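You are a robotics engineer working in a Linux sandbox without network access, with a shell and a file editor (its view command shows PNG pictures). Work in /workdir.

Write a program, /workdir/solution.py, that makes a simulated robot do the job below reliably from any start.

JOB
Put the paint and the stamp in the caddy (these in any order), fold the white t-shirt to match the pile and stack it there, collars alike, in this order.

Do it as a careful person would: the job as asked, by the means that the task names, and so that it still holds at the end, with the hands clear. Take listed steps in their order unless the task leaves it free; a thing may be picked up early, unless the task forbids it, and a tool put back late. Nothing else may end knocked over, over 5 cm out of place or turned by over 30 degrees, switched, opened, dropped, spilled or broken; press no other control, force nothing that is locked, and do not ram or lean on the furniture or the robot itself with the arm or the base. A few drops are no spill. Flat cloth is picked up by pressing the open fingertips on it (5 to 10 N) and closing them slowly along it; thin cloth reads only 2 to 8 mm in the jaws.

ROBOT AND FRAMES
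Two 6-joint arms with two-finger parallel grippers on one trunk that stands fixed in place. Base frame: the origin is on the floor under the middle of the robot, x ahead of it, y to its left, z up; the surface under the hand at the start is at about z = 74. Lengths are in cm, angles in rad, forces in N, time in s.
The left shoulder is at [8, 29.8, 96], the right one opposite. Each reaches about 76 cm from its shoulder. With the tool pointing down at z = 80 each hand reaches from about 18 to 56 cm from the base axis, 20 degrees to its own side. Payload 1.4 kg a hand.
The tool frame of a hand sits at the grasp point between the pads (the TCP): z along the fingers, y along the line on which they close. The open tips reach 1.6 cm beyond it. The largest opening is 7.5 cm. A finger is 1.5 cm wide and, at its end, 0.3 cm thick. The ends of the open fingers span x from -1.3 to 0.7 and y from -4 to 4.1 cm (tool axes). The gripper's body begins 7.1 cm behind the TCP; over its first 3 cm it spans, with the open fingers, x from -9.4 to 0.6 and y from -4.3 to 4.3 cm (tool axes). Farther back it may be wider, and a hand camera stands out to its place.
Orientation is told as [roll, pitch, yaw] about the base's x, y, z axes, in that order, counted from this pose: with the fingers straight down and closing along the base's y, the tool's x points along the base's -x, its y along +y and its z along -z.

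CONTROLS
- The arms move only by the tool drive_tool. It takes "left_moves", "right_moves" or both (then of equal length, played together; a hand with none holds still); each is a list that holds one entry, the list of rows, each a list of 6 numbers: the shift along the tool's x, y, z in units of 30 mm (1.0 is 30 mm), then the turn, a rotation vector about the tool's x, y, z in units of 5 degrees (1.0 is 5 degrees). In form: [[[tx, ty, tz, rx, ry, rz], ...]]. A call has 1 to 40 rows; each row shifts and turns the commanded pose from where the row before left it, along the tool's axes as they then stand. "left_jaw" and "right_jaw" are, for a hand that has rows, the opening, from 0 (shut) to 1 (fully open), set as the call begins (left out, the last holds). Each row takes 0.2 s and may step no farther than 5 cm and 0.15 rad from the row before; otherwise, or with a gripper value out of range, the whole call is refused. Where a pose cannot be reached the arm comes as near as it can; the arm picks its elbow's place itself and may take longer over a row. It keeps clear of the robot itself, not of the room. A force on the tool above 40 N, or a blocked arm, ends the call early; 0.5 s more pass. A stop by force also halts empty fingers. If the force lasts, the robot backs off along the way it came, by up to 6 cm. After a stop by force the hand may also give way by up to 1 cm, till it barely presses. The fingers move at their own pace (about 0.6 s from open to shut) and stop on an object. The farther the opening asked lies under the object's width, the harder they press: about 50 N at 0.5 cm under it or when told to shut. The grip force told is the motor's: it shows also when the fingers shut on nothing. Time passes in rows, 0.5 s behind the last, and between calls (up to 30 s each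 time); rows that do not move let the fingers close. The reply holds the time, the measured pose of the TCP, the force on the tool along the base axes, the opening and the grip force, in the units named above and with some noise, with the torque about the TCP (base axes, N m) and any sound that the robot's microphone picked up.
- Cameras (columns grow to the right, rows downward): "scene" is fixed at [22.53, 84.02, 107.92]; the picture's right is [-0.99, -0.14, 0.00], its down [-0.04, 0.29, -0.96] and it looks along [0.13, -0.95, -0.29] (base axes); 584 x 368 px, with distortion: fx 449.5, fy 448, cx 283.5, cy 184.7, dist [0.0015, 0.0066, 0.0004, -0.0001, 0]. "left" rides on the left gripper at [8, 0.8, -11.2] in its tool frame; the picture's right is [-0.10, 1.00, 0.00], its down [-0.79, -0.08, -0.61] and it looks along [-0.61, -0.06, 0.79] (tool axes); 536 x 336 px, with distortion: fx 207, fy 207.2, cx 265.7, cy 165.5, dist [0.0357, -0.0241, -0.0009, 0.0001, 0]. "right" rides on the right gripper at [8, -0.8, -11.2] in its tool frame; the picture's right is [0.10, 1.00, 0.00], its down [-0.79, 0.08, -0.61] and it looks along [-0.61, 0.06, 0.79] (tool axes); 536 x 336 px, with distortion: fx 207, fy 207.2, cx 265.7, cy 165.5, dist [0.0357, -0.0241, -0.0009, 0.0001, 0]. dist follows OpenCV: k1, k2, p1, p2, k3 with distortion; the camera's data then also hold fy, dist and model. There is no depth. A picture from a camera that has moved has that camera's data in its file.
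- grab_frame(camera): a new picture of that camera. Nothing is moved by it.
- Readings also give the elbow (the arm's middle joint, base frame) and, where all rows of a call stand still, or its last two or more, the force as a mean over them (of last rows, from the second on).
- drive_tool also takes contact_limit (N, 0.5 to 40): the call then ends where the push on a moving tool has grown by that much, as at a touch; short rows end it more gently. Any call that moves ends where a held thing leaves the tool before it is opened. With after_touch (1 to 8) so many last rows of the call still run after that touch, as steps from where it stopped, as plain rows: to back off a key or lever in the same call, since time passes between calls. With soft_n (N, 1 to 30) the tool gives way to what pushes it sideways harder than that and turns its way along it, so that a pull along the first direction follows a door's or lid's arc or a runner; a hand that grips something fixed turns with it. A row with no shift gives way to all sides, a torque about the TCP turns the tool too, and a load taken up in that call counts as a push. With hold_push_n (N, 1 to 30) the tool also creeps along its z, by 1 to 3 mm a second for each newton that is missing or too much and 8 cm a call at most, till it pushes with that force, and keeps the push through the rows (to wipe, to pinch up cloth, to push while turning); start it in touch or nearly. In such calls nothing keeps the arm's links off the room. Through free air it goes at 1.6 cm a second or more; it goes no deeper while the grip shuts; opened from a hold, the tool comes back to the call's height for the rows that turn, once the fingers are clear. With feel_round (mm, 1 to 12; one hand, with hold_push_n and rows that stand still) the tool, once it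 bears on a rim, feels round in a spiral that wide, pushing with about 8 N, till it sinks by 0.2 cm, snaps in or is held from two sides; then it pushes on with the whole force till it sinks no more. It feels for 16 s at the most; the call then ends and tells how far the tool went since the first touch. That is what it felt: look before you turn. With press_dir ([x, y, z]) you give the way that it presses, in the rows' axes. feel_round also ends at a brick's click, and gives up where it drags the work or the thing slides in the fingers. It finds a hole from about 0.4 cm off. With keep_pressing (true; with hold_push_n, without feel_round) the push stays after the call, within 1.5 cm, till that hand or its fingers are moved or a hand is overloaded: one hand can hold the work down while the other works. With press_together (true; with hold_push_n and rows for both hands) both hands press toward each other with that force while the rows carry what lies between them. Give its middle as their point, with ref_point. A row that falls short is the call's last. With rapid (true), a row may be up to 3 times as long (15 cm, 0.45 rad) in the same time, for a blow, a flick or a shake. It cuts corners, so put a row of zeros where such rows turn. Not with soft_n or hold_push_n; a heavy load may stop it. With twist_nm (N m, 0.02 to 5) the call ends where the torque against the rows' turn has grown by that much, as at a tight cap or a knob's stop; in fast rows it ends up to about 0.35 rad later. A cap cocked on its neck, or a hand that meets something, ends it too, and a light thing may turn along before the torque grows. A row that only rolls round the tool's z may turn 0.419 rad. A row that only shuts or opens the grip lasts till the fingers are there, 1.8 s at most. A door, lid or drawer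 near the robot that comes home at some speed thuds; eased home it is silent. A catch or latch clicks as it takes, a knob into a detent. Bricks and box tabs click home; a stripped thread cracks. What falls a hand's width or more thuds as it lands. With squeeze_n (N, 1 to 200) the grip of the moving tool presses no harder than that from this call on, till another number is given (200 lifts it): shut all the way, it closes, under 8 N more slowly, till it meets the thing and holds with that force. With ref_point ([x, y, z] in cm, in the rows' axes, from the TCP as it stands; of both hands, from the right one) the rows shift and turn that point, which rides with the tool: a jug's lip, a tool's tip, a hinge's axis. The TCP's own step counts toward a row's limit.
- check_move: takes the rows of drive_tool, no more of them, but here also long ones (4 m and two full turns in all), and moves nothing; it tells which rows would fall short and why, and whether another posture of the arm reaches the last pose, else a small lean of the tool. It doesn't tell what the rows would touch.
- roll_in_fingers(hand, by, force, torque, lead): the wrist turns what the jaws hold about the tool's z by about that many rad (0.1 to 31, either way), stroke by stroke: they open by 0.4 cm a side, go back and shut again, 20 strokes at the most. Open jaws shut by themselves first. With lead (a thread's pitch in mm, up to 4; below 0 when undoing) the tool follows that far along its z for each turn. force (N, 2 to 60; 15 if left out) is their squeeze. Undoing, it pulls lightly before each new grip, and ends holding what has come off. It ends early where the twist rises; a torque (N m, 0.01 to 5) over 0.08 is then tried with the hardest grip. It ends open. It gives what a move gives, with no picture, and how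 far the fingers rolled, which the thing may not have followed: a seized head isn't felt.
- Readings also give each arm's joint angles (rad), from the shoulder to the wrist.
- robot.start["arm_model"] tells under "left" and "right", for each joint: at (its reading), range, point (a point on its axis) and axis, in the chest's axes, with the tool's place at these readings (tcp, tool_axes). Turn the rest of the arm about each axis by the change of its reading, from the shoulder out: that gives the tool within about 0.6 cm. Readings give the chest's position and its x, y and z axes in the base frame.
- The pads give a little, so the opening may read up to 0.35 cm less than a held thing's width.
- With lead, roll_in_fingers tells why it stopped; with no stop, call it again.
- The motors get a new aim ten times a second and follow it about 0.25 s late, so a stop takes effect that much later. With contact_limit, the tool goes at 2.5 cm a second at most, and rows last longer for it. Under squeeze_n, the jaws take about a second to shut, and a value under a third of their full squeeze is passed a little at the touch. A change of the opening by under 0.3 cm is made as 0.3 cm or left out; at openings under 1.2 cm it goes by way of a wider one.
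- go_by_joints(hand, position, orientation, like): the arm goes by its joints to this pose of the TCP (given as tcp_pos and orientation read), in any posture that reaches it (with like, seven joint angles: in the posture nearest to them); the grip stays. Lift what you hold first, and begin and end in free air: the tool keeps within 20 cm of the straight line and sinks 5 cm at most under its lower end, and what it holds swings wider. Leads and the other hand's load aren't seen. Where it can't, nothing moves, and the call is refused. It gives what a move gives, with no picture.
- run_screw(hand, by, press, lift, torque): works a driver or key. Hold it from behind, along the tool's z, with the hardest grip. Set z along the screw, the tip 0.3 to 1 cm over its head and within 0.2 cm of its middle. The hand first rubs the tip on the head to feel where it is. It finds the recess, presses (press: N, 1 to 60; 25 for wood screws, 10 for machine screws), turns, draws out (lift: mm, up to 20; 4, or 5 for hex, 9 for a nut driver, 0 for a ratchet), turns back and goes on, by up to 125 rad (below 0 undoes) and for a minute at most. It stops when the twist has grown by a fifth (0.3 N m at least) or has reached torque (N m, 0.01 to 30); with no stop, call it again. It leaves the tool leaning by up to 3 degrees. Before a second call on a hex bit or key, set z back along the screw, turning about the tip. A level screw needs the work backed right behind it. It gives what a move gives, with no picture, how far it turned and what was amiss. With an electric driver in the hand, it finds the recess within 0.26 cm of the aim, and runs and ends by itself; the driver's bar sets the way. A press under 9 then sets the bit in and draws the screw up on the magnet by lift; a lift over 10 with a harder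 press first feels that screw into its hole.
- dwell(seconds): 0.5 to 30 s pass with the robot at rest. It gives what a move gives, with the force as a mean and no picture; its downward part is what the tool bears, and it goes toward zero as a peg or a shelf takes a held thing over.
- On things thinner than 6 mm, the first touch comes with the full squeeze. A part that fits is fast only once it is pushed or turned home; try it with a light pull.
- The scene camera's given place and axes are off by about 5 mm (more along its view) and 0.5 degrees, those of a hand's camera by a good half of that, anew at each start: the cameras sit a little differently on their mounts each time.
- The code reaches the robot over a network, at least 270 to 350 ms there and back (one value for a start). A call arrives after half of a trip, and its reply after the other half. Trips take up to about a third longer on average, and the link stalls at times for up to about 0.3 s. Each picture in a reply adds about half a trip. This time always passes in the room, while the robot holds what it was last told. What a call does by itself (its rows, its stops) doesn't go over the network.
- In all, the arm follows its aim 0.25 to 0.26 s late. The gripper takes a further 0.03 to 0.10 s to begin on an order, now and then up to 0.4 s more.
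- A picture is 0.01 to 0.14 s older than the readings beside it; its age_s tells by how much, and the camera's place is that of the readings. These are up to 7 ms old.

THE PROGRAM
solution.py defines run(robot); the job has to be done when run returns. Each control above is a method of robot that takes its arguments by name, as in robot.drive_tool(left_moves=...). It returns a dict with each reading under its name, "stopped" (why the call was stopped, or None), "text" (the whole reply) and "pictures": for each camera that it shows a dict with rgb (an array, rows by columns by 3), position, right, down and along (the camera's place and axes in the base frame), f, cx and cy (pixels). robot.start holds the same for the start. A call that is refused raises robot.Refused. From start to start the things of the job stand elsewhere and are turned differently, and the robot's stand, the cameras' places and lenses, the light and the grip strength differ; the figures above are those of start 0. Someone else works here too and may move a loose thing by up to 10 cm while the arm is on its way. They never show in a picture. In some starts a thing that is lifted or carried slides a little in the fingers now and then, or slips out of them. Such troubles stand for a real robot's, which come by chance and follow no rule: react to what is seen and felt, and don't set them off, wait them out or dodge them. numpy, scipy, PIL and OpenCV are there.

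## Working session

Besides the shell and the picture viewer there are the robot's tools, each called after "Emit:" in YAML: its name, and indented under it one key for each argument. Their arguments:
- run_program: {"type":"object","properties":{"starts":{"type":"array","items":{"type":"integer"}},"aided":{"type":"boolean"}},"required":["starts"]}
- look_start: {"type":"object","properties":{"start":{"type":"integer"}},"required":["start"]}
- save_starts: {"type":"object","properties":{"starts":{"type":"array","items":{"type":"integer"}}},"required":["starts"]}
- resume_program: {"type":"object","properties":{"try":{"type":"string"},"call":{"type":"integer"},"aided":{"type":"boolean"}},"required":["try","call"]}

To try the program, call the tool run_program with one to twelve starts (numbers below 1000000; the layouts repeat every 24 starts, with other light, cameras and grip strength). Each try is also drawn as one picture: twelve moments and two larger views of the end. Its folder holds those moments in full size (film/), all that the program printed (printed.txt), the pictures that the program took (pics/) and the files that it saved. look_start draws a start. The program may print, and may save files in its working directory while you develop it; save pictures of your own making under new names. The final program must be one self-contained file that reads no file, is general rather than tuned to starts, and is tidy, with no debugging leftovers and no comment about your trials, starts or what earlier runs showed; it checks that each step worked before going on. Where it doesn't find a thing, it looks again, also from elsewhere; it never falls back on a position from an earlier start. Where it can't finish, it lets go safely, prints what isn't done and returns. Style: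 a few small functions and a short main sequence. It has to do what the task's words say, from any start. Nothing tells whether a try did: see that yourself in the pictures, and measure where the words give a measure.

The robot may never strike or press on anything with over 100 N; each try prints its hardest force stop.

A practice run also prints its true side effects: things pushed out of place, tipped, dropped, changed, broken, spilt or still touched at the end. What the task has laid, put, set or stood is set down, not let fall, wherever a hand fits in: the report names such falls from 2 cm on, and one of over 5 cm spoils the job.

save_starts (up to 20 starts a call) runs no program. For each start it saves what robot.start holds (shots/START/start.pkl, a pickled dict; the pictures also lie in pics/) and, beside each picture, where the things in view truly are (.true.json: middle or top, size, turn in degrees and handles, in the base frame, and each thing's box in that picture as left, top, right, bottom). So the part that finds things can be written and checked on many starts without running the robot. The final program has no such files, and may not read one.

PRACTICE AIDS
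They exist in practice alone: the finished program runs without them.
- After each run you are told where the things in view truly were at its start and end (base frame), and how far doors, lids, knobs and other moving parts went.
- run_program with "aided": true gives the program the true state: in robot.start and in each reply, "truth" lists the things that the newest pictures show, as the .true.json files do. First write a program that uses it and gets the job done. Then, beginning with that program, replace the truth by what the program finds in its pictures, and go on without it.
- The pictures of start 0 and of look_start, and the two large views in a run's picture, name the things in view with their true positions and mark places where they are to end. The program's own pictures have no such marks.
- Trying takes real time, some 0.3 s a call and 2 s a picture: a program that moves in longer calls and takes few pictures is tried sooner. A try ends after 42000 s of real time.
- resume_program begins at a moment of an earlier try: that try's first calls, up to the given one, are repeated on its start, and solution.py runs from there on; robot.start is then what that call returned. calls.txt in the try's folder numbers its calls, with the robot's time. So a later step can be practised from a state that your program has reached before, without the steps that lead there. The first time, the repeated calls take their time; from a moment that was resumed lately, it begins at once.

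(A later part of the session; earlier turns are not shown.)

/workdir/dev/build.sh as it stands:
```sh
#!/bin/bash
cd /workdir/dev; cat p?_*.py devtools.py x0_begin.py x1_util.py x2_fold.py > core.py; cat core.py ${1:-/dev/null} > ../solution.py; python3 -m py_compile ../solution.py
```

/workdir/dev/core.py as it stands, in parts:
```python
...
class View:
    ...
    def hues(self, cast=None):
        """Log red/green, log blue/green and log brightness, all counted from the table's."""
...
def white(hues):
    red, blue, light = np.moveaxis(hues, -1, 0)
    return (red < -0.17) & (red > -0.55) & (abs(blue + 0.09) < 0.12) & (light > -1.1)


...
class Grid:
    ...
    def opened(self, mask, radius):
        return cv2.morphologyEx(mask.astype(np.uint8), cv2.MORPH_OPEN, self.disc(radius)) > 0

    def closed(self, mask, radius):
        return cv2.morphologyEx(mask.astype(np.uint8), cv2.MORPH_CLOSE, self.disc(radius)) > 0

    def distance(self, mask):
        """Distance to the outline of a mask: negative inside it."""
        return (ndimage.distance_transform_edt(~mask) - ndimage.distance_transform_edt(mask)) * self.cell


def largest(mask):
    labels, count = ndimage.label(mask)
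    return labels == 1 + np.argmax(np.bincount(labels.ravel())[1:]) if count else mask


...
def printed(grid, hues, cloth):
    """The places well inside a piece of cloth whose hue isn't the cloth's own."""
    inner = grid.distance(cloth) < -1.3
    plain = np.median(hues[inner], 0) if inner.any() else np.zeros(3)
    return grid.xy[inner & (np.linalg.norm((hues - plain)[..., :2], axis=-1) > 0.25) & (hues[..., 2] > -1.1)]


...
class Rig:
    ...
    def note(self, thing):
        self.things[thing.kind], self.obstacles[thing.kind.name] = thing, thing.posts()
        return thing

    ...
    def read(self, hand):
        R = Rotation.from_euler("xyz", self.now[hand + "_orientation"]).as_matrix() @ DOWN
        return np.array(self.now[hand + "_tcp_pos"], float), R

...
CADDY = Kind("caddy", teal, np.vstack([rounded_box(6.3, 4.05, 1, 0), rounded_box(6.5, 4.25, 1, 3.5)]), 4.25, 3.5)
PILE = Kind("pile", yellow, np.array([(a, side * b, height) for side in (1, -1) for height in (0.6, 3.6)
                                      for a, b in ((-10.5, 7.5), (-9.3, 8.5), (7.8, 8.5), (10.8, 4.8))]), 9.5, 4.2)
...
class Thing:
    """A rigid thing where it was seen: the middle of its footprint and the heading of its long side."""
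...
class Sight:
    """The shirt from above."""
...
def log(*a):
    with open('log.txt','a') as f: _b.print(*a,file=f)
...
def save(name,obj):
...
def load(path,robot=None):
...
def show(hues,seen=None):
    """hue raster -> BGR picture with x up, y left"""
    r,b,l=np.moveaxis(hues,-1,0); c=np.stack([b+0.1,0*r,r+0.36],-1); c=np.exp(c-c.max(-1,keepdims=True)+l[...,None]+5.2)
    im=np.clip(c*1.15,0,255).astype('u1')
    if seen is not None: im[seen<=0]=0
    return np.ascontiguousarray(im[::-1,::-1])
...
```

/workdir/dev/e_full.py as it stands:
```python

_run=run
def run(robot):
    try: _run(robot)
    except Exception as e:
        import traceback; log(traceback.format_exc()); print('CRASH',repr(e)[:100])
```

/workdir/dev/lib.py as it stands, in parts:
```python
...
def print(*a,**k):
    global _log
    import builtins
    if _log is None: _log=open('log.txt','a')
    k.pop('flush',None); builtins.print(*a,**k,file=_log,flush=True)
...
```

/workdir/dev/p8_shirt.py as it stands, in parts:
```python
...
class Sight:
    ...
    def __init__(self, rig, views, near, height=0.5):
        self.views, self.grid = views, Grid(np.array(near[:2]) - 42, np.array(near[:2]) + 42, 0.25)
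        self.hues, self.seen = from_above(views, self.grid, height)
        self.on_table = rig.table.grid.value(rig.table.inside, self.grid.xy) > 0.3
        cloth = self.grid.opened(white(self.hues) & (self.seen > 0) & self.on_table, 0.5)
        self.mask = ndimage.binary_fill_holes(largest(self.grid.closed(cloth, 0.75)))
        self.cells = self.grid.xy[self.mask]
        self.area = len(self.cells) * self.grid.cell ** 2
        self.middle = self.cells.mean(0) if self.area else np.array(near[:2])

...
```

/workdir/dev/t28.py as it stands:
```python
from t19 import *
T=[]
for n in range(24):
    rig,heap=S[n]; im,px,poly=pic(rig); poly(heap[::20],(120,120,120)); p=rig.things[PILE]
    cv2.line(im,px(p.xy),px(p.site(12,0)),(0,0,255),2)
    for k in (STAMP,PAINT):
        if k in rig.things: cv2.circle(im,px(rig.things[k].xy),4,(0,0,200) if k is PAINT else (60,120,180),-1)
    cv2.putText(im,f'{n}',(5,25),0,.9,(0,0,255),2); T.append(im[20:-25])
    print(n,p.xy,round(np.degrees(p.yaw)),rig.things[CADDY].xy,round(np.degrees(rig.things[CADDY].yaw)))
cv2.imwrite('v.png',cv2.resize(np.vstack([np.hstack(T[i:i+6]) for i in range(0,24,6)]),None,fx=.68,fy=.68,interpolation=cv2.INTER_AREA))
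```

View /workdir/dev/v.png

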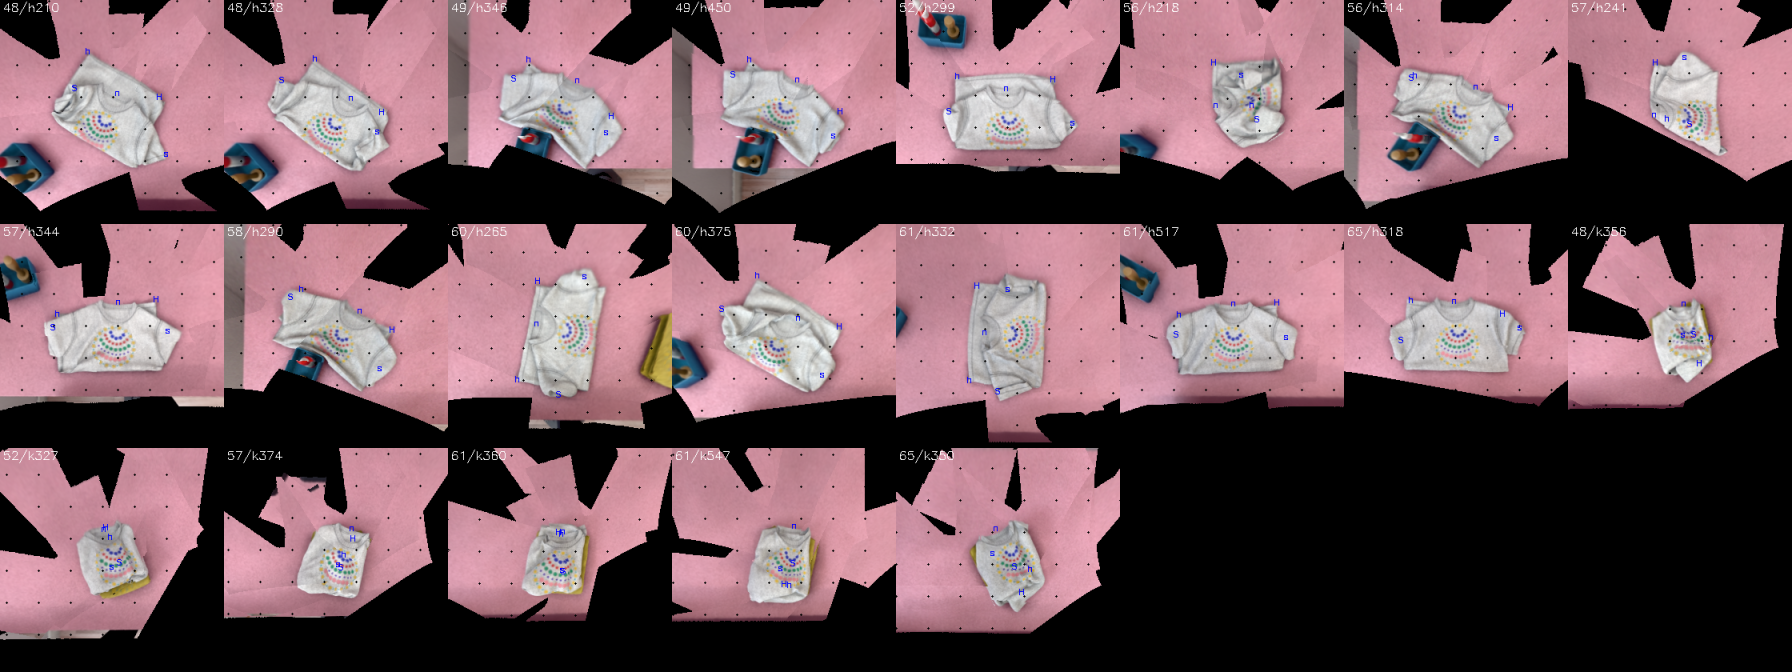

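```bash
cd /workdir/dev; ls ../runs/03[125]*/stowed.pkl | tr '\n' ' '; python3 - <<'E'
from core import *
S=load('scenes.pkl'); print(sorted(S))
E
grep -l "scenes" *.py; ls ../runs/031_start26 | head -30 | tr '\n' ' '; ls /workdir/shots | tr '\n' ' '
```

```text
../runs/032_start26/stowed.pkl ../runs/032_start30/stowed.pkl ../runs/032_start35/stowed.pkl ../runs/032_start38/stowed.pkl ../runs/032_start39/stowed.pkl ../runs/032_start44/stowed.pkl ../runs/032_start46/stowed.pkl ../runs/035_start48/stowed.pkl ../runs/035_start49/stowed.pkl ../runs/035_start52/stowed.pkl ../runs/035_start53/stowed.pkl ../runs/035_start55/stowed.pkl ../runs/035_start56/stowed.pkl ../runs/035_start57/stowed.pkl ../runs/035_start58/stowed.pkl ../runs/035_start60/stowed.pkl ../runs/035_start61/stowed.pkl ../runs/035_start65/stowed.pkl [0, 1, 3, 4, 5, 7, 12, 16, 17, 18, 19, 21, 22, 23]
dry2.py
t18.py
t19.py
t22.py
calls.txt film film.png log.txt pics printed.txt solution.py v 0 1 10 11 12 13 14 15 16 17 18 19 2 20 21 22 23 3 4 5 6 7 8 9 
```

```bash
cd /workdir/dev; cat t18.py; ls /workdir/shots/2/ /workdir/shots/2/pics; cat /workdir/shots/2/pics/*scene*.true.json | head -c 1500
```

```text
from core import *
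import sys,glob,time
def prep(path):
    rig,views=load(path); rig.things={}; rig.obstacles={}; rig.table=Table(views); rig.mounts={}
    for k in (PILE,CADDY): 
        t=find(views,k,rig.table); rig.note(t)
    heap=largest_white(rig,views)
    return rig,heap
out={}
for f in sorted(glob.glob('/workdir/runs/009_*/survey.pkl'))+['/workdir/runs/013_start16/survey.pkl']+glob.glob('/workdir/runs/025_*/survey.pkl')[:1]:
    n=int(f.split('start')[1].split('/')[0])%24; rig,heap=prep(f); p=rig.things[PILE]
    if n in(3,22) and np.cos(p.yaw+0.9)<0: rig.note(Thing(PILE,[*p.xy,p.yaw+np.pi]))
    p=rig.things[PILE]; print(n,p.xy,np.degrees(wrap(p.yaw)).round(),p.misfit,rig.things[CADDY].xy,flush=True); out[n]=(rig,heap)
save('scenes',out)
/workdir/shots/2/:
pics
start.pkl

/workdir/shots/2/pics:
000_left.json
000_left.png
000_left.true.json
000_right.json
000_right.png
000_right.true.json
000_scene.json
000_scene.png
000_scene.true.json
{"time_s": 0.0, "things": [{"name": "paint", "centre": [37.5, 4.6, 78.7], "size": [3.0, 3.0, 9.4], "yaw": -96.0, "tilt": 0, "foot_top_z": [74.0, 83.4], "box": [323, 198, 341, 249]}, {"name": "caddy", "top": [43.0, 23.5, 74.4], "size": [7.6, 12.0], "yaw": -90.0}, {"name": "stamp", "centre": [45.0, 13.7, 77.1], "size": [3.8, 3.8, 6.2], "yaw": 136.0, "tilt": 0, "foot_top_z": [74.0, 80.2], "box": [360, 190, 380, 223]}, {"name": "white t-shirt", "centre": [48.2, -16.4, 76.2], "corners": [[37.0, -16.6, 75.5], [47.3, -25.9, 75.7], [59.2, -14.8, 75.1], [44.3, -4.2, 74.6]], "top_z": 80.5, "own_corners": [[42.9, -18.1, 74.3], [48.7, -15.9, 74.2], [50.6, -23.0, 74.1], [45.4, -4.5, 74.2]], "lies_open": 0.22, "neck": [53.2, -13.6, 74.2], "box": [332, 265, 497, 376]}, {"name": "caddy", "centre": [43.0, 23.5, 75.7], "size": [8.5, 13.0, 3.5], "yaw": -90.0, "tilt":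 0, "foot_top_z": [74.0, 77.5], "box": [326, 171, 391, 204]}]}
```

```bash
cd /workdir/dev; cat > t29.py <<'E'
from core import *
import glob,json,re
S=load('scenes.pkl')
def truth(n):
    T={}
    for f in glob.glob(f'/workdir/shots/{n}/pics/*.true.json'):
        for t in json.load(open(f))['things']:
            if 'centre' in t: T[t['name']]=t
    return T
for n in range(24):
    T=truth(n)
    if n not in S:
        fs=[f for f in glob.glob('/workdir/runs/03*/stowed.pkl')+glob.glob('/workdir/runs/03*/o*.pkl') if int(re.findall(r'start(\d+)',f)[0])%24==n]
        if not fs: print('none',n,list(T)); continue
        fs.sort(key=lambda f:('stowed' not in f,f)); rig=load(fs[0])[0]
        if 'stowed' in fs[0]: heap=np.repeat(rig.obstacles['shirt'][:,:2],20,0)
        else:
            w=T['white t-shirt']['centre']; heap=np.array([[w[0]+r*np.cos(a),w[1]+r*np.sin(a)] for r in np.linspace(0,10,10) for a in np.linspace(0,6.28,120)])
        pile,caddy=getattr(rig,'homes',(rig.things[PILE],rig.things[CADDY]))
        if 'stowed' not in fs[0]: c=T['caddy']; caddy=Thing(CADDY,[*c['centre'][:2],np.radians(c['yaw']+90)])
        rig.things={}; rig.obstacles={}; rig.note(pile); rig.note(caddy); S[n]=rig,heap; print(n,fs[0])
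    S[n][0].loose={k:T[k]['centre'][:2] for k in('paint','stamp') if k in T}
save('scenes',S)
E
cp scenes.pkl old/scenes14.pkl; python3 t29.py; sed -i 's/^for n in range(24):/for n in range(24):\n    if n not in S: T.append(0*T[0]); continue/; s/    for k in (STAMP,PAINT):/    for k,xy in rig.loose.items():/; s/if k in rig.things: cv2.circle(im,px(rig.things\[k\].xy),4,(0,0,200) if k is PAINT else/cv2.circle(im,px(xy),4,(0,0,200) if k=="paint" else/' t28.py; python3 t28.py
```

```text
2 /workdir/runs/032_start26/stowed.pkl
6 /workdir/runs/032_start30/stowed.pkl
8 /workdir/runs/035_start56/stowed.pkl
9 /workdir/runs/035_start57/stowed.pkl
10 /workdir/runs/035_start58/stowed.pkl
11 /workdir/runs/032_start35/stowed.pkl
13 /workdir/runs/035_start61/stowed.pkl
14 /workdir/runs/032_start38/stowed.pkl
15 /workdir/runs/032_start39/stowed.pkl
20 /workdir/runs/032_start44/stowed.pkl
0 [ 44.64 -33.44] 23 [37.86 33.63] 360
1 [ 51.5  -59.14] 17 [46.12 12.64] 127
2 [ 48.33 -44.61] 34 [42.45 23.51] 180
3 [  5.19 -55.37] 294 [60.94 -6.85] 136
4 [ 52.84 -40.15] 394 [55.89 10.38] 53
5 [  6.61 -52.39] 318 [ 50.45 -20.54] 137
6 [ 35.41 -51.92] 16 [30.87 17.02] 215
7 [ 19.15 -48.55] 300 [ 65.74 -27.8 ] 61
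8 [ 44.72 -50.45] 346 [50.36 13.98] 104
9 [ 47.83 -48.61] 351 [53.83 13.  ] 244
10 [ 34.   -44.53] 11 [54.01 16.88] 304
11 [ 47.49 -47.9 ] 360 [37.88 18.49] 180
12 [ 37.94 -27.95] 339 [42.65 38.76] 179
13 [ 30.74 -56.11] 357 [47.22 16.65] 19
14 [ 39.5  -52.81] 375 [47.25 24.86] 190
15 [ 54.56 -49.2 ] 29 [48.5  21.15] 104
16 [ 42.83 -45.5 ] 13 [37.48 33.78] 361
17 [ 45.98 -43.29] 31 [23.4  14.81] 201
18 [ 46.6  -21.76] -14 [41.56 23.87] 275
19 [ 46.71 -20.82] 17 [43.46 32.59] 113
20 [ 28.33 -36.07] 367 [32.45 29.2 ] 350
21 [  9.66 -64.44] 325 [ 58.93 -25.86] 52
22 [ 15.54 -57.89] 324 [42.21 -7.1 ] 137
23 [ 44.44 -45.32] 357 [54.02 14.4 ] 242
```

View /workdir/dev/v.png

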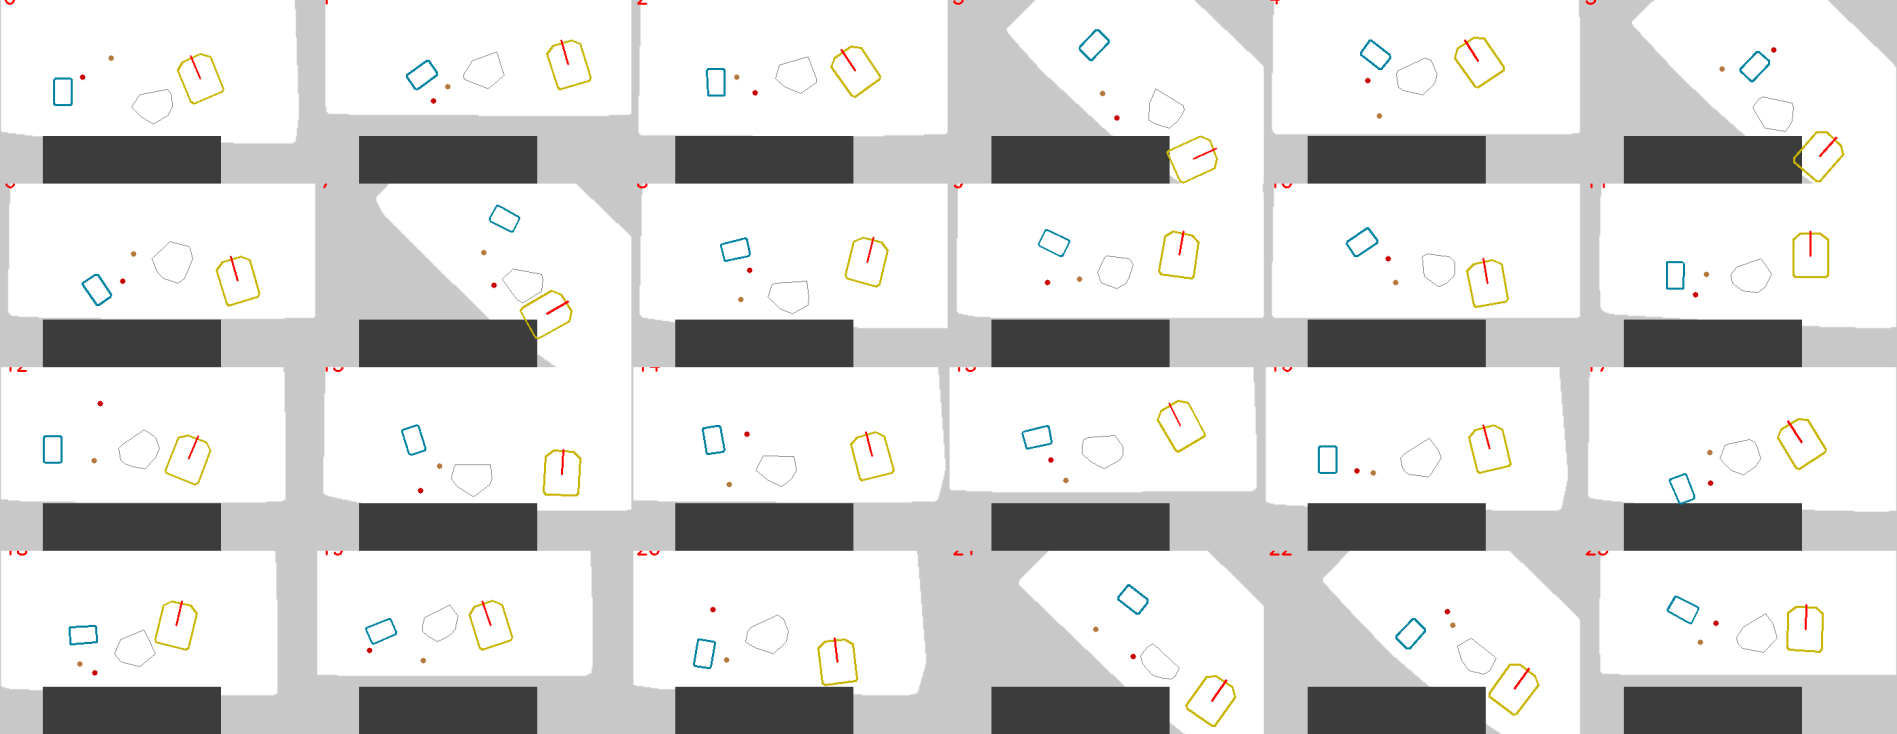

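```bash
cd /workdir/runs; for d in 034_start39 035_start57 035_start61 035_start65 035_start52 035_start48; do echo "== $d"; grep -E "^(HALVED|fold pinch|PACKET|FILM|TRUTH [hk])|fold_onto_pile/pinch/(grip|move)|onto_pile/lay/sweep" $d/log.txt | sed -E 's/F\[[^]]*\]//g; s/ w=[0-9]+ [^|]*\|/ /' | cut -c1-200 | tail -n 24; done; grep -h -A0 "white" 035_start57/printed.txt | tail -3 | cut -c1-600
```

```text
== 034_start39
FILM ([[60.2, 31.4, 76.2], [62.3, 2.1, 78.8], [60.8, 0.2, 83.2], [61.6, 35.6, 84.5]], [64.6, 17.8, 77.2], 99.0)
FILM ([[54.4, 32.8, 74.2], [53.4, 2.6, 74.1], [47.5, -0.1, 76.7], [48.2, 35.4, 78.7]], [57.7, 18.4, 74.2], 92.5)
FILM ([[46.5, 33.4, 74.2], [44.7, 2.9, 74.5], [38.1, 0.0, 74.1], [38.5, 35.1, 74.1]], [47.5, 18.9, 74.2], 76.9)
HALVED [25.41 17.59] 3.1599389493610537 depths [21.96 21.35 21.47] edges [-16.14  16.14] print 567 [-8.05 -0.24] area 764.9375
TRUTH h20 [[46.5, 33.4, 74.2], [44.8, 2.8, 74.2], [38.2, 0.0, 74.1], [38.5, 35.1, 74.1]] [47.5, 18.9, 74.2] 0.51 76.8 area 764.9375 {}
fold pinch 0.14778168209929332
#34 t=586.7  l [44.91 11.39 76.12]  o0.36 g52.0 | r [27.35 10.02 76.33]  o0.36 g52.2
#35 t=588.4  l [44.61 11.43 77.44]  o0.34 g52.0 | r [27.34  9.89 77.9 ]  o0.36 g52.1
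#37 t=597.5  l [ 51.75 -13.44 111.21]  o0.34 g52.3 | r [ 36.87 -22.   112.05]  o0.36 g52.0
FILM ([[50.7, -19.6, 87.8], [51.4, -17.6, 104.1], [49.2, -22.0, 100.0], [41.2, -14.6, 80.5]], [53.4, -12.7, 103.8], 113.0)
#39 t=601.8  l [44.84  4.06 90.33]  o0.31 g51.4 | r [29.   -3.55 90.59]  o0.36 g51.9
FILM ([[47.4, -10.1, 78.5], [43.6, 0.7, 80.6], [41.6, -7.3, 78.8], [40.4, -14.9, 78.5]], [46.5, 5.7, 83.8], 91.0)
#41 t=605.5  l [ 53.05 -14.74  81.09]  o0.31 g52.8 | r [ 37.77 -22.61  81.67]  o0.36 g51.8
FILM ([[47.5, -11.2, 78.3], [49.3, -12.8, 78.4], [44.5, -10.9, 79.7], [40.4, -15.0, 78.3]], [53.5, -8.8, 78.6], 82.7)
PACKET [-11.97 -10.82] [ 9.55 10.52] out [0.67 0.23] [0.7  0.64] print 640 [-3.25 -0.6 ] area 434.4375 pile [ 43.31 -12.27] 0.4227795159622446
TRUTH k48 [[47.4, -11.2, 78.3], [49.0, -12.7, 78.4], [44.3, -10.8, 79.5], [40.4, -15.0, 78.3]] [53.4, -8.5, 78.3] 0.32 82.1 area 434.4375 {}
FILM ([[47.4, -11.2, 78.3], [49.0, -12.7, 78.4], [44.3, -10.8, 79.5], [40.4, -15.0, 78.3]], [53.4, -8.5, 78.3], 82.1)
== 035_start57
HALVED [48.72  1.07] 4.758457509329513 depths [14.25 20.7  20.89] edges [-13.82  14.  ] print [-6.78 -2.97] area 499.6875
TRUTH h241 [[45.8, 16.9, 75.3], [63.3, 20.8, 75.3], [65.0, 11.5, 74.1], [43.9, 10.1, 76.1]] [46.9, 21.0, 76.0] 0.34 77.7 area 499.6875 {}
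HALVED [25.93 21.72] 3.1577201710309777 depths [20.93 20.83 21.21] edges [-17.01  17.01] print [-7.47  0.5 ] area 752.0625
TRUTH h344 [[43.8, 38.9, 74.2], [48.2, 8.2, 74.7], [38.4, 4.6, 74.1], [39.5, 40.4, 74.1]] [47.4, 20.1, 74.4] 0.51 77.3 area 752.0625 {}
fold pinch 0.12684997616752058
#358 t=763.4  l [45.07 16.18 75.9 ]  o0.35 g59.1 | r [28.12 14.98 76.53]  o0.32 g59.2
#359 t=765.0  l [44.63 16.39 77.23]  o0.32 g59.3 | r [27.88 14.63 77.73]  o0.32 g59.1
#361 t=774.5  l [ 41.83 -22.33 110.44]  o0.32 g59.2 | r [ 25.14 -20.17 111.24]  o0.32 g59.4
FILM ([[36.7, -23.9, 86.9], [42.2, -24.5, 105.6], [32.8, -26.8, 94.7], [35.7, -16.8, 82.6]], [44.0, -23.5, 106.9], 112.2)
#363 t=778.7  l [47.88 -1.97 89.89]  o0.32 g58.6 | r [30.97 -0.34 89.93]  o0.32 g58.6
#364 t=782.3  l [ 43.62 -20.48  80.9 ]  o0.32 g58.6 | r [ 26.97 -17.75  81.86]  o0.32 g58.2
PACKET [-11.06  10.22  -9.21   9.84] size [21.29 19.05] out [0.76 0.49 0.02 0.33] print [-2.64 -1.57] area 393.5625 fill 0.9704010865036933 pile [ 37.09 -13.58] 6.0501010902175105
TRUTH k374 [[38.6, -16.2, 78.3], [43.7, -18.9, 78.3], [35.7, -14.4, 79.0], [34.7, -15.0, 78.2]] [46.8, -18.5, 78.6] 0.28 83.0 area 393.5625 {}
FILM ([[38.6, -16.2, 78.3], [43.7, -18.9, 78.3], [35.7, -14.4, 79.0], [34.7, -15.0, 78.2]], [46.8, -18.5, 78.6], 83.0)
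== 035_start61
HALVED [48.15  1.57] 4.667137822594481 depths [23.66 23.72 23.27] edges [-16.51  16.51] print [-6.41 -0.79] area 795.9375
TRUTH h332 [[34.1, 25.0, 74.2], [63.6, 22.8, 74.2], [62.5, 13.1, 76.8], [30.6, 16.2, 75.7]] [49.0, 20.2, 74.6] 0.53 77.2 area 795.9375 {}
fold pinch 0.10055886823954359
#346 t=732.7  l [55.   19.79 75.89]  o0.25 g49.5 | r [53.84  2.99 75.94]  o0.4 g50.2
#347 t=734.6  l [54.83 19.78 77.16]  o0.25 g50.0 | r [53.7   2.92 77.52]  o0.4 g49.7
#349 t=744.7  l [ 43.44 -22.98 110.16]  o0.25 g49.8 | r [ 28.01 -21.85 111.6 ]  o0.37 g50.2
FILM ([[42.9, -25.6, 88.5], [42.2, -27.5, 101.5], [32.3, -29.0, 94.4], [33.3, -15.5, 80.7]], [43.8, -21.7, 103.6], 111.4)
#351 t=749.0  l [46.99 -1.62 89.71]  o0.25 g49.8 | r [30.07 -1.57 90.25]  o0.37 g49.5
#352 t=752.9  l [ 45.05 -21.    80.86]  o0.22 g50.0 | r [ 29.02 -19.32  82.05]  o0.37 g50.1
PACKET [-10.08  10.98  -6.92  10.11] size [21.06 17.03] out [1.79 0.19 0.41 0.36] print [-3.85  0.62] area 350.5625 fill 0.9774598903141697 pile [ 37.44 -14.88] 6.166165436017094
TRUTH k360 [[45.4, -15.3, 78.3], [46.0, -14.3, 78.6], [34.3, -15.7, 79.4], [33.8, -15.8, 78.2]] [46.1, -15.8, 79.1] 0.26 83.9 area 350.5625 {}
FILM ([[45.4, -15.3, 78.3], [46.0, -14.3, 78.6], [34.3, -15.7, 79.4], [33.8, -15.8, 78.2]], [46.1, -15.8, 79.1], 83.9)
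HALVED [25.5  22.02] 3.191768749556811 depths [21.1  21.05 21.45] edges [-16.42  16.42] print [-7.65  0.28] area 740.4375
TRUTH h517 [[43.5, 38.5, 75.1], [47.3, 8.1, 74.2], [36.6, 5.1, 74.1], [37.3, 39.4, 74.1]] [47.0, 21.4, 74.5] 0.5 77.1 area 740.4375 {}
fold pinch 0.10513004791630516
#531 t=1150.6  l [44.81 17.08 75.95]  o0.53 g9.8 | r [27.54 15.32 76.46]  o0.34 g49.4
#532 t=1152.5  l [44.7  17.12 77.54]  o0.47 g5.2 | r [27.57 15.18 77.6 ]  o0.34 g50.5
#534 t=1162.5  l [ 42.78 -22.62 110.85]  o0.19 g50.4 | r [ 26.84 -21.83 111.44]  o0.31 g50.2
FILM ([[30.3, -18.5, 82.0], [27.8, -23.5, 88.0], [33.6, -26.9, 93.6], [37.5, -19.7, 82.2]], [45.6, -24.7, 106.5], 111.8)
#536 t=1166.8  l [46.3  -1.78 89.92]  o0.19 g49.4 | r [29.28 -1.7  90.75]  o0.31 g50.2
#537 t=1170.3  l [ 44.69 -20.44  81.15]  o0.19 g50.0 | r [ 28.12 -19.28  81.82]  o0.31 g49.8
PACKET [-13.55   9.94  -8.05   9.4 ] size [23.49 17.46] out [0.23 0.07 0.39 0.8 ] print [-2.61 -1.21] area 399.875 fill 0.975025042202311 pile [ 37.28 -14.41] 6.187473570098474
TRUTH k547 [[29.2, -16.1, 78.3], [29.5, -14.5, 78.8], [34.6, -13.4, 79.0], [36.0, -17.2, 78.3]] [47.8, -17.7, 78.3] 0.28 83.4 area 399.875 {}
FILM ([[29.2, -16.1, 78.3], [29.5, -14.5, 78.8], [34.6, -13.4, 79.0], [36.0, -17.2, 78.3]], [47.8, -17.7, 78.3], 83.4)
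== 035_start65
HALVED [26.09 20.3 ] 3.115766587002759 depths [22.   21.18 21.59] edges [-16.52  16.52] print [-7.87  0.58] area 780.3125
TRUTH h318 [[48.1, 33.9, 74.2], [43.8, 5.6, 74.2], [39.4, 0.1, 74.1], [35.6, 37.2, 74.1]] [47.7, 20.5, 74.4] 0.51 78.1 area 780.3125 {}
fold pinch 0.12453334785372831
#332 t=688.2  l [45.16 13.94 75.78]  o0.32 g54.0 | r [27.61 13.56 76.44]  o0.29 g54.0
#333 t=689.8  l [44.71 14.2  77.41]  o0.29 g53.5 | r [27.46 13.17 77.58]  o0.29 g53.8
#335 t=698.9  l [ 51.46 -16.67 110.47]  o0.29 g54.1 | r [ 35.84 -25.86 111.16]  o0.29 g54.5
FILM ([[38.4, -22.1, 81.4], [35.1, -28.1, 89.6], [50.7, -24.2, 97.8], [40.5, -15.5, 81.8]], [53.4, -17.8, 103.9], 112.4)
#337 t=703.1  l [43.76  1.42 89.96]  o0.27 g54.0 | r [27.55 -6.86 90.5 ]  o0.29 g54.1
#338 t=706.3  l [ 51.38 -15.54  81.01]  o0.27 g53.9 | r [ 35.97 -23.96  81.48]  o0.29 g53.6
PACKET [-13.98   9.43  -9.34   9.63] size [23.41 18.97] out [1.49 0.49 0.38 0.07] print [-2.17 -1.63] area 413.875 fill 0.932010136388217 pile [ 41.6  -14.64] 0.4510457037064718
TRUTH k350 [[38.6, -21.6, 78.3], [31.3, -19.0, 75.8], [43.5, -10.0, 78.7], [39.4, -16.6, 78.2]] [51.3, -10.8, 78.3] 0.3 83.8 area 413.875 {}
FILM ([[38.6, -21.6, 78.3], [31.3, -19.0, 75.8], [43.5, -10.0, 78.7], [39.4, -16.6, 78.2]], [51.3, -10.8, 78.3], 83.8)
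== 035_start52
HALVED [23.27 19.72] 3.1552532083476157 depths [23.09 23.49 23.15] edges [-17.    17.01] print [-5.94 -0.35] area 809.125
TRUTH h299 [[46.0, 35.7, 74.2], [44.9, 5.9, 75.6], [31.5, -0.3, 74.2], [34.9, 38.4, 74.1]] [42.2, 20.6, 74.6] 0.55 78.2 area 809.125 {}
fold pinch 0.07949532045004007
#313 t=648.2  l [40.85 14.3  75.99]  o0.35 g50.8 | r [24.94 12.86 76.09]  o0.32 g50.9
#314 t=649.8  l [40.53 14.19 77.33]  o0.32 g50.7 | r [25.13 12.61 77.81]  o0.32 g51.2
#316 t=659.5  l [ 52.02 -16.65 111.14]  o0.32 g50.8 | r [ 37.46 -23.32 111.27]  o0.32 g50.5
FILM ([[52.1, -21.2, 87.9], [55.8, -20.5, 104.2], [47.3, -26.2, 97.9], [43.6, -14.3, 81.3]], [52.6, -15.6, 105.0], 112.1)
#318 t=663.7  l [45.9   2.52 90.4 ]  o0.32 g51.1 | r [30.97 -3.7  90.42]  o0.3 g50.7
#319 t=666.9  l [ 52.29 -15.44  81.13]  o0.32 g51.1 | r [ 37.65 -21.43  81.69]  o0.3 g51.2
PACKET [-8.57 10.53 -9.2   9.73] size [19.09 18.93] out [0.39 0.31 0.04 0.1 ] print [-1.62 -0.94] area 344.0 fill 0.951815546039802 pile [ 43.4  -12.82] 0.36010533357726293
TRUTH k327 [[50.3, -12.4, 78.3], [53.4, -10.7, 78.3], [41.1, -12.8, 80.8], [42.4, -15.0, 78.2]] [53.0, -10.3, 79.3] 0.26 83.3 area 344.0 {}
FILM ([[50.3, -12.4, 78.3], [53.4, -10.7, 78.3], [41.1, -12.8, 80.8], [42.4, -15.0, 78.2]], [53.0, -10.3, 79.3], 83.3)
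== 035_start48
HALVED [36.53 35.39] 2.534088493285897 depths [22.14 22.83 22.9 ] edges [-17.26  17.27] print False area 708.3125
TRUTH h210 [[64.2, 38.1, 74.6], [50.0, 15.7, 74.2], [32.2, 13.5, 74.2], [52.9, 42.3, 79.1]] [51.3, 28.8, 74.6] 0.54 79.5 area 708.3125 {}
HALVED [35.43 38.69] 2.511058745862056 depths [22.23 22.68 22.64] edges [-17.84  17.41] print [-5.89  2.24] area 758.4375
TRUTH h328 [[62.0, 37.1, 74.2], [45.4, 16.2, 74.9], [39.3, 17.5, 77.2], [55.3, 47.4, 74.3]] [49.9, 25.8, 74.6] 0.52 77.4 area 758.4375 {}
fold pinch 0.09949578263309473
#342 t=713.0  l [45.84 23.5  76.18]  o0.84 g5.8 | r [32.9  31.93 75.92]  o0.38 g49.9
#343 t=715.0  l [45.54 23.51 77.44]  o0.32 g32.8 | r [32.57 31.   76.72]  o0.38 g49.8
#345 t=727.4  l [ 49.74 -18.08 111.56]  o0.32 g32.6 | r [ 35.46 -22.63 111.08]  o0.38 g49.6
FILM ([[40.5, -21.9, 80.2], [33.5, -24.4, 87.0], [44.5, -25.1, 94.1], [43.9, -18.0, 82.3]], [51.0, -19.5, 107.7], 113.2)
#347 t=731.5  l [45.82  1.98 90.35]  o0.32 g32.6 | r [30.71 -2.19 90.87]  o0.38 g50.3
#348 t=734.8  l [ 50.51 -16.61  81.53]  o0.32 g31.9 | r [ 36.04 -20.04  81.74]  o0.38 g50.0
PACKET [-12.48   8.61  -8.28   7.97] size [21.1  16.25] out [1.88 0.78 0.02 0.15] print [-4.56  0.63] area 284.75 fill 0.8305102811536687 pile [ 41.72 -13.04] 0.24319240978367412
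TRUTH k356 [[41.3, -22.8, 78.2], [32.9, -19.0, 78.4], [41.9, -14.1, 79.6], [42.0, -17.2, 78.2]] [51.6, -14.3, 78.3] 0.24 84.4 area 284.75 {}
FILM ([[41.3, -22.8, 78.2], [32.9, -19.0, 78.4], [41.9, -14.1, 79.6], [42.0, -17.2, 78.2]], [51.6, -14.3, 78.3], 84.4)
```

```bash
cd /workdir/runs; python3 - <<'E'
import re,glob
tot=weak=0
for f in sorted(glob.glob('035_*/log.txt')):
    L=[l for l in open(f)]
    for i,l in enumerate(L):
        if 'pinch/grip' in l:
            for h,o,g in re.findall(r'\| ([lr]) \[[^]]*\] F\[[^]]*\] o([\d.]+) g([\d.]+)',l):
                tot+=1
                seq=[]
                for m in L[i:i+14]:
                    if 'let_go' in m: break
                    if m.startswith('MISSED'): seq.append(m.strip())
                    seq+=[f'{o}/{float(g):.0f}' for hh,o,g in re.findall(r'\| ([lr]) \[[^]]*\] F\[[^]]*\] o([\d.]+) g([\d.]+)',m) if hh==h]
                if float(g)<40 or any('MISS' in s for s in seq) or float(o)<0.12: weak+=1; print(f[9:11],l.split()[0],l.split()[3][-34:-11],h,*seq[:9])
print(tot,weak)
E
```

```text
48 #137 y_by_diagonal/take_tail r 0.56/7 0.53/5
48 #196 _and_stack/fold_in_half r 0.38/16 0.38/16 0.35/16 0.35/15 0.35/16
48 #265 open_out/lay_by_corners l 0.53/5 0.32/50 0.32/50 0.32/50 0.32/50 0.32/50
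48 #265 open_out/lay_by_corners r 0.38/14 0.35/14 0.35/14 0.38/14 0.38/14 0.35/14
48 #314 _and_stack/fold_in_half l 0.28/33 0.28/33 0.28/32 0.28/33 0.28/33
48 #314 _and_stack/fold_in_half r 0.42/7 0.38/5 0.24/50 0.24/50 0.24/50
48 #342 nd_stack/fold_onto_pile l 0.84/6 0.32/33 0.32/33 0.32/33 0.32/33 0.32/32
49 #197 open_out/lay_by_corners r 0.4/19 0.4/19 0.4/18 0.4/18 0.4/18 0.4/18 0.39/18
49 #245 by_diagonal/take_corner l 0.55/7 0.55/6 0.55/6 0.54/6 0.54/5
49 #375 by_diagonal/take_corner l 0.34/12 0.34/12 0.34/11 0.34/11 0.33/11
49 #411 open_out/lay_by_corners l 0.38/13 0.36/12 0.36/12 0.36/12 0.38/13 0.36/12
49 #436 _and_stack/fold_in_half r 0.27/19 0.27/19 0.26/19 0.26/18 0.26/19
52 #124 y_by_diagonal/take_tail r 0.11/13 0.11/14
52 #138 y_by_diagonal/take_tail l 0.0/39 0.0/40 3.51/0 3.51/0 3.48/0 0.0/40 0.0/39 MISSED a pinch is empty
52 #143 y_by_diagonal/take_tail l 0.0/40 0.0/39 MISSED a pinch is empty
52 #163 by_diagonal/take_corner r 0.59/12 0.43/52 0.41/51 0.41/51
52 #189 y_by_diagonal/take_tail r 0.24/19 0.24/18 0.24/18 0.24/18 0.24/18 0.24/18 0.24/18 0.24/18
52 #235 open_out/lay_by_corners r 0.59/6 0.32/50 0.32/51 0.32/51 0.32/51
52 #338 /clear_pile/take_corner r 0.0/42 0.0/42 3.51/0 3.51/0 3.51/0 0.0/48 0.0/48
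52 #343 /clear_pile/take_corner r 0.0/48 0.0/48
53 #118 by_diagonal/take_corner r 0.58/6 0.33/51 0.32/52 0.32/51
53 #130 y_by_diagonal/take_tail l 0.39/14 0.34/12
53 #160 by_diagonal/take_corner r 0.0/2 0.0/0 3.49/0 3.49/0 3.49/0 0.0/40 0.0/39 MISSED a pinch is empty
53 #165 by_diagonal/take_corner r 0.0/40 0.0/39 MISSED a pinch is empty
53 #184 by_diagonal/take_corner r 0.38/19 0.38/18 0.36/17 0.34/17 0.34/16
53 #215 open_out/lay_by_corners r 0.29/24 0.26/24 0.26/23 0.26/23 0.26/23 0.26/23
53 #236 open_out/lay_by_corners r 0.4/12 0.39/11 0.38/9 0.38/10
53 #285 y_by_diagonal/take_tail r 0.69/10 0.65/8 0.61/6 0.61/7 0.61/6 0.63/7 0.65/7 0.65/8
53 #344 y_by_diagonal/take_tail l 0.63/10 0.61/9 0.58/8 0.58/8 0.58/8 0.6/9 0.6/9 0.6/9
55 #244 open_out/lay_by_corners l 0.38/6 0.38/6 0.38/6 0.38/5 0.38/6 0.38/5
55 #244 open_out/lay_by_corners r 0.59/9 0.59/8 0.35/52 0.35/52 0.35/52 0.3/52
55 #265 open_out/lay_by_corners l 0.38/19 0.38/19 0.38/18 0.38/19 0.38/19 0.38/18
55 #300 y_by_diagonal/take_tail l 0.41/19 0.41/18 0.35/16 0.35/16 0.35/16 0.35/17 0.35/16 0.35/16
55 #341 open_out/lay_by_corners l 0.0/40 0.0/40 3.51/0 3.51/0 3.48/0 0.0/40 0.0/40 MISSED a pinch is empty
55 #341 open_out/lay_by_corners r 0.22/52 0.22/52 MISSED a pinch is empty
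55 #346 open_out/lay_by_corners l 0.0/40 0.0/40 MISSED a pinch is empty
55 #377 y_by_diagonal/take_tail l 0.41/18 0.38/17 0.38/17 0.38/17 0.38/17 0.38/17 0.38/17 0.38/18
56 #111 by_diagonal/take_corner r 0.55/9 0.5/7 0.48/6 0.48/6
56 #234 by_diagonal/take_corner r 0.0/40 0.0/40 3.51/0 3.51/0 3.51/0 0.19/52 0.19/51 0.19/52 0.19/52
56 #277 open_out/lay_by_corners r 0.57/5 0.34/52 0.32/52 0.32/52 0.32/52 0.32/52
57 #131 by_diagonal/take_corner r 0.6/7 0.39/58 0.37/59 0.37/59
57 #157 y_by_diagonal/take_tail r 0.67/12 0.62/9
57 #171 y_by_diagonal/take_tail l 0.41/21 0.41/21
57 #183 y_by_diagonal/take_tail r 0.76/14 0.71/10 0.67/8 0.67/8 0.67/8 0.67/9 0.64/7
57 #231 _and_stack/fold_in_half l 0.37/10 0.35/9 0.35/9 0.32/8 0.3/7
57 #267 y_by_diagonal/take_tail r 0.23/24 0.23/24
57 #304 open_out/lay_by_corners r 0.35/20 0.35/20 0.35/20 0.35/20 0.35/20 0.35/20 0.35/20
58 #111 by_diagonal/take_corner r 0.51/9 0.49/7 0.47/6 0.32/57
58 #135 y_by_diagonal/take_tail r 0.65/11 0.65/10
58 #219 by_diagonal/take_corner l 0.4/10 0.38/9 0.38/9 0.36/9 0.36/8
58 #255 open_out/lay_by_corners l 0.44/14 0.44/14 0.42/13 0.44/14 0.44/15 0.42/13
58 #255 open_out/lay_by_corners r 0.47/6 0.3/57 0.3/57 0.3/57 0.3/57 0.3/57
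58 #352 open_out/lay_by_corners l 0.72/11 0.7/10 0.68/9 0.68/10 0.68/9 0.68/8
58 #373 open_out/lay_by_corners l 0.67/11 0.63/8 0.61/7 0.61/7 0.63/8 0.61/7
58 #392 by_diagonal/take_corner l 0.51/37 0.51/38 0.51/36 0.49/36
58 #414 y_by_diagonal/take_tail l 0.53/7 0.32/57 0.3/57 0.3/57 0.3/56 0.3/57 0.3/57 0.3/57
58 #438 open_out/lay_by_corners l 0.34/26 0.32/26 0.3/24 0.32/24 0.32/24 0.3/24
58 #490 y_by_diagonal/take_tail l 0.42/21 0.4/21 0.34/17 0.34/18 0.34/17 0.34/18 0.34/18 0.34/16
58 #513 open_out/lay_by_corners l 0.68/8 0.4/57 0.36/57 0.36/57 0.36/57 0.36/57
60 #134 y_by_diagonal/take_tail r 0.55/6 0.24/52
60 #167 y_by_diagonal/take_tail r 0.14/52 0.14/52 0.07/52 MISSED the cloth has slipped out
60 #188 by_diagonal/take_corner r 0.46/8 0.43/6 0.41/5 0.29/52
60 #200 y_by_diagonal/take_tail l 0.38/19 0.36/19 0.36/19 0.36/19 0.36/20 0.38/19 0.38/20 0.31/52
60 #224 open_out/lay_by_corners r 0.34/16 0.34/16 0.34/15 0.34/16 0.34/16
60 #295 y_by_diagonal/take_tail r 0.34/23 0.34/22 0.34/22 0.34/22 0.34/23 0.34/22 0.34/23 0.36/23
60 #341 open_out/lay_by_corners l 0.34/17 0.34/16 0.34/16 0.34/16 0.31/15
60 #341 open_out/lay_by_corners r 0.29/15 0.26/13 0.26/13 0.26/14 0.26/12
61 #110 by_diagonal/take_corner r 0.59/5 0.34/49 0.34/50 0.31/50
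61 #122 y_by_diagonal/take_tail l 0.62/10 0.56/8
61 #136 y_by_diagonal/take_tail r 0.65/10 0.62/9
61 #148 y_by_diagonal/take_tail l 0.68/12 0.65/12 0.59/9 0.59/8 0.59/8 0.59/8 0.59/9 0.62/10
61 #289 open_out/lay_by_corners r 0.4/16 0.4/15 0.4/15 0.4/15 0.37/16 0.37/15
61 #314 _and_stack/fold_in_half l 0.4/7 0.25/51 0.22/50 0.22/51 0.22/50
61 #314 _and_stack/fold_in_half r 0.47/9 0.43/7 0.43/8 0.37/5 0.25/50
61 #406 by_diagonal/take_corner l 0.0/39 0.0/39 3.5/0 3.5/0 3.5/0 0.0/39 0.0/38 MISSED a pinch is empty
61 #411 by_diagonal/take_corner l 0.0/39 0.0/38 MISSED a pinch is empty
61 #426 by_diagonal/take_corner l 0.28/11 0.25/11 0.25/11 0.25/10
61 #438 y_by_diagonal/take_tail r 0.4/14 0.37/14
61 #531 nd_stack/fold_onto_pile l 0.53/10 0.47/5 0.19/50 0.19/50 0.19/49 0.19/50
65 #134 by_diagonal/take_corner r 0.55/6 0.36/54 0.36/54 0.36/54
65 #146 y_by_diagonal/take_tail l 0.53/9 0.5/8
65 #158 y_by_diagonal/take_tail r 0.42/33 0.42/33 0.38/54 0.38/54 0.38/54 0.38/54 0.38/54 0.38/54
65 #248 y_by_diagonal/take_tail l 0.44/15 0.42/15
65 #285 open_out/lay_by_corners l 0.29/20 0.29/19 0.29/19 0.29/19 0.29/19 0.29/19
65 #285 open_out/lay_by_corners r 0.48/9 0.44/7 0.42/6 0.44/7 0.46/7 0.42/5
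65 #365 /clear_pile/take_corner l 0.63/6 0.38/54 0.36/54
65 #413 by_diagonal/take_corner l 0.63/6 0.42/54 0.4/54 0.4/54
65 #439 y_by_diagonal/take_tail l 0.59/6 0.36/54
65 #451 y_by_diagonal/take_tail r 0.5/5 0.34/55
65 #488 open_out/lay_by_corners l 0.4/11 0.38/10 0.38/10 0.38/10 0.38/10 0.38/10 0.38/9
65 #512 open_out/lay_by_corners l 0.29/26 0.29/26 0.27/25 0.27/24
65 #571 y_by_diagonal/take_tail l 0.34/18 0.34/17 0.32/17 0.32/17 0.32/17 0.32/16 0.32/17 0.34/17
65 #599 open_out/lay_by_corners l 0.63/9 0.32/54 0.29/54 0.29/54 0.29/54 0.29/54 0.27/54
250 93
```

```bash
cd /workdir/dev; cat > t30.py <<'E'
from core import *
import sys
T=[]
for p in sys.argv[1:]:
    rig,views,t=load('/workdir/runs/'+p+'.pkl'); s=Sight(rig,views,rig.shirt,1.0 if '/h' in p else .5)
    im=show(s.hues,s.seen); m=s.mask[::-1,::-1]; im2=im.copy(); im2[~m]//=3
    w=white(s.hues)[::-1,::-1]; im2[m&~w]=(0,0,255)
    inner=s.grid.distance(s.mask)<-1.3; print(p,s.area,len(printed(s.grid,s.hues,s.mask))/16,np.median(s.hues[inner],0),np.percentile(s.hues[inner],[2,98],axis=0).T.ravel(),len(views))
    T.append(np.vstack([im[40:-40,40:-40],im2[40:-40,40:-40]]))
cv2.imwrite('v.png',np.hstack(T))
E
python3 t30.py 035_start48/h210 035_start49/h450 035_start60/h265 035_start60/h375 035_start58/o191 035_start57/h344
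```

```text
035_start48/h210 708.3125 4.0625 [-0.36 -0.1  -0.05] [-0.38 -0.32 -0.13 -0.08 -0.44  0.09] 4
035_start49/h450 642.0 3.125 [-0.37 -0.09 -0.03] [-0.4  -0.32 -0.14 -0.06 -0.34  0.08] 3
035_start60/h265 703.375 4.375 [-0.36 -0.12 -0.02] [-0.39 -0.33 -0.16 -0.09 -0.34  0.11] 5
035_start60/h375 727.5625 1.75 [-0.37 -0.11 -0.02] [-0.39 -0.31 -0.15 -0.09 -0.44  0.14] 3
035_start58/o191 1002.5 18.6875 [-0.35 -0.11 -0.07] [-0.38 -0.24 -0.22 -0.08 -0.37  0.03] 7
035_start57/h344 752.0625 39.5625 [-0.35 -0.1   0.01] [-0.49 -0.08 -0.35 -0.01 -0.26  0.13] 4
```

View /workdir/dev/v.png

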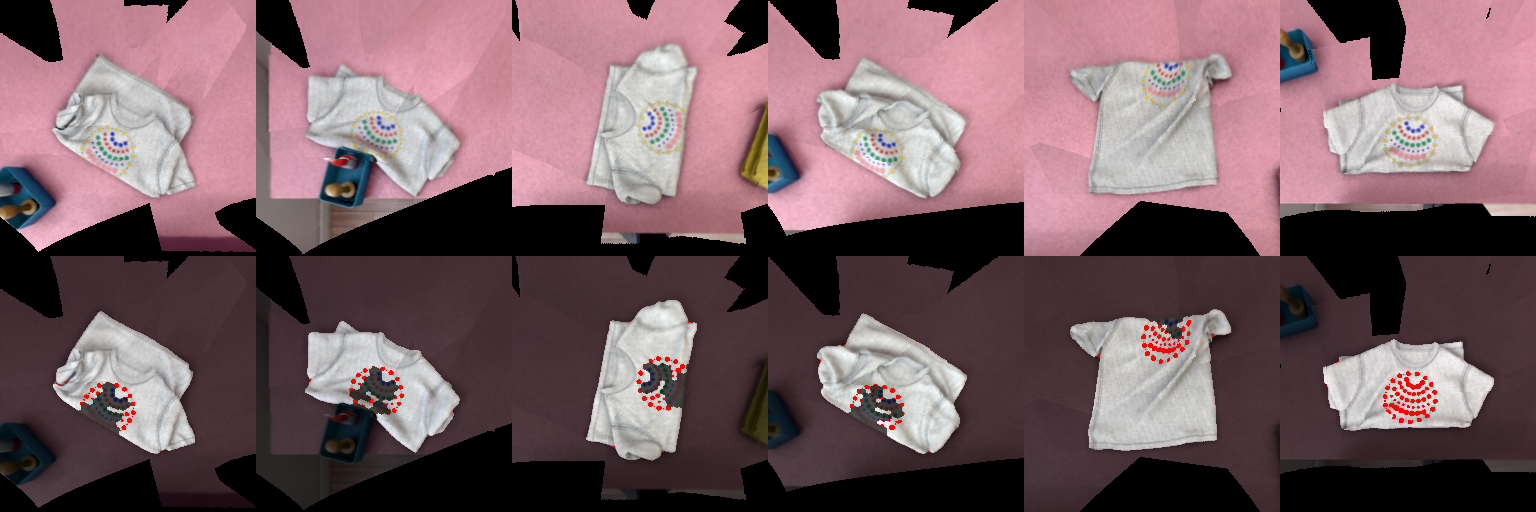

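```bash
cd /workdir/dev; python3 - <<'E'
import re
s=open('p8_shirt.py').read()
s=s.replace("""        cloth = self.grid.opened(white(self.hues) & (self.seen > 0) & self.on_table, 0.5)
        self.mask = ndimage.binary_fill_holes(largest(self.grid.closed(cloth, 0.75)))
""","""        cloth = white(self.hues) & (self.seen > 0) & self.on_table
        solid = self.grid.opened(cloth, 0.5)
        dotted = self.grid.closed(largest(solid), 5) & self.grid.closed(cloth, 1.0)
        self.mask = ndimage.binary_fill_holes(largest(self.grid.closed(solid | self.grid.opened(dotted, 0.75), 0.75)))
""")
open('p8_shirt.py','w').write(s)
E
./build.sh e_full.py; python3 t30.py 035_start48/h210 035_start49/h450 035_start60/h265 035_start60/h375 035_start58/o191 035_start57/h344 035_start60/o244
```

```text
035_start48/h210 722.1875 8.4375 [-0.36 -0.1  -0.05] [-0.38 -0.31 -0.23 -0.08 -0.43  0.09] 4
035_start49/h450 712.375 32.4375 [-0.37 -0.09 -0.04] [-0.49 -0.15 -0.31  0.01 -0.4   0.08] 3
035_start60/h265 757.6875 23.8125 [-0.36 -0.12 -0.02] [-0.44 -0.22 -0.29 -0.04 -0.33  0.1 ] 5
035_start60/h375 752.125 8.875 [-0.37 -0.11 -0.03] [-0.4  -0.3  -0.22 -0.09 -0.43  0.14] 3
035_start58/o191 1016.875 25.25 [-0.35 -0.11 -0.07] [-0.41 -0.21 -0.25 -0.07 -0.38  0.03] 7
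035_start57/h344 752.875 39.5625 [-0.35 -0.1   0.01] [-0.49 -0.08 -0.35 -0.01 -0.26  0.13] 4
035_start60/o244 1288.9375 32.9375 [-0.37 -0.11  0.01] [-0.42 -0.24 -0.23 -0.08 -0.47  0.09] 7
```

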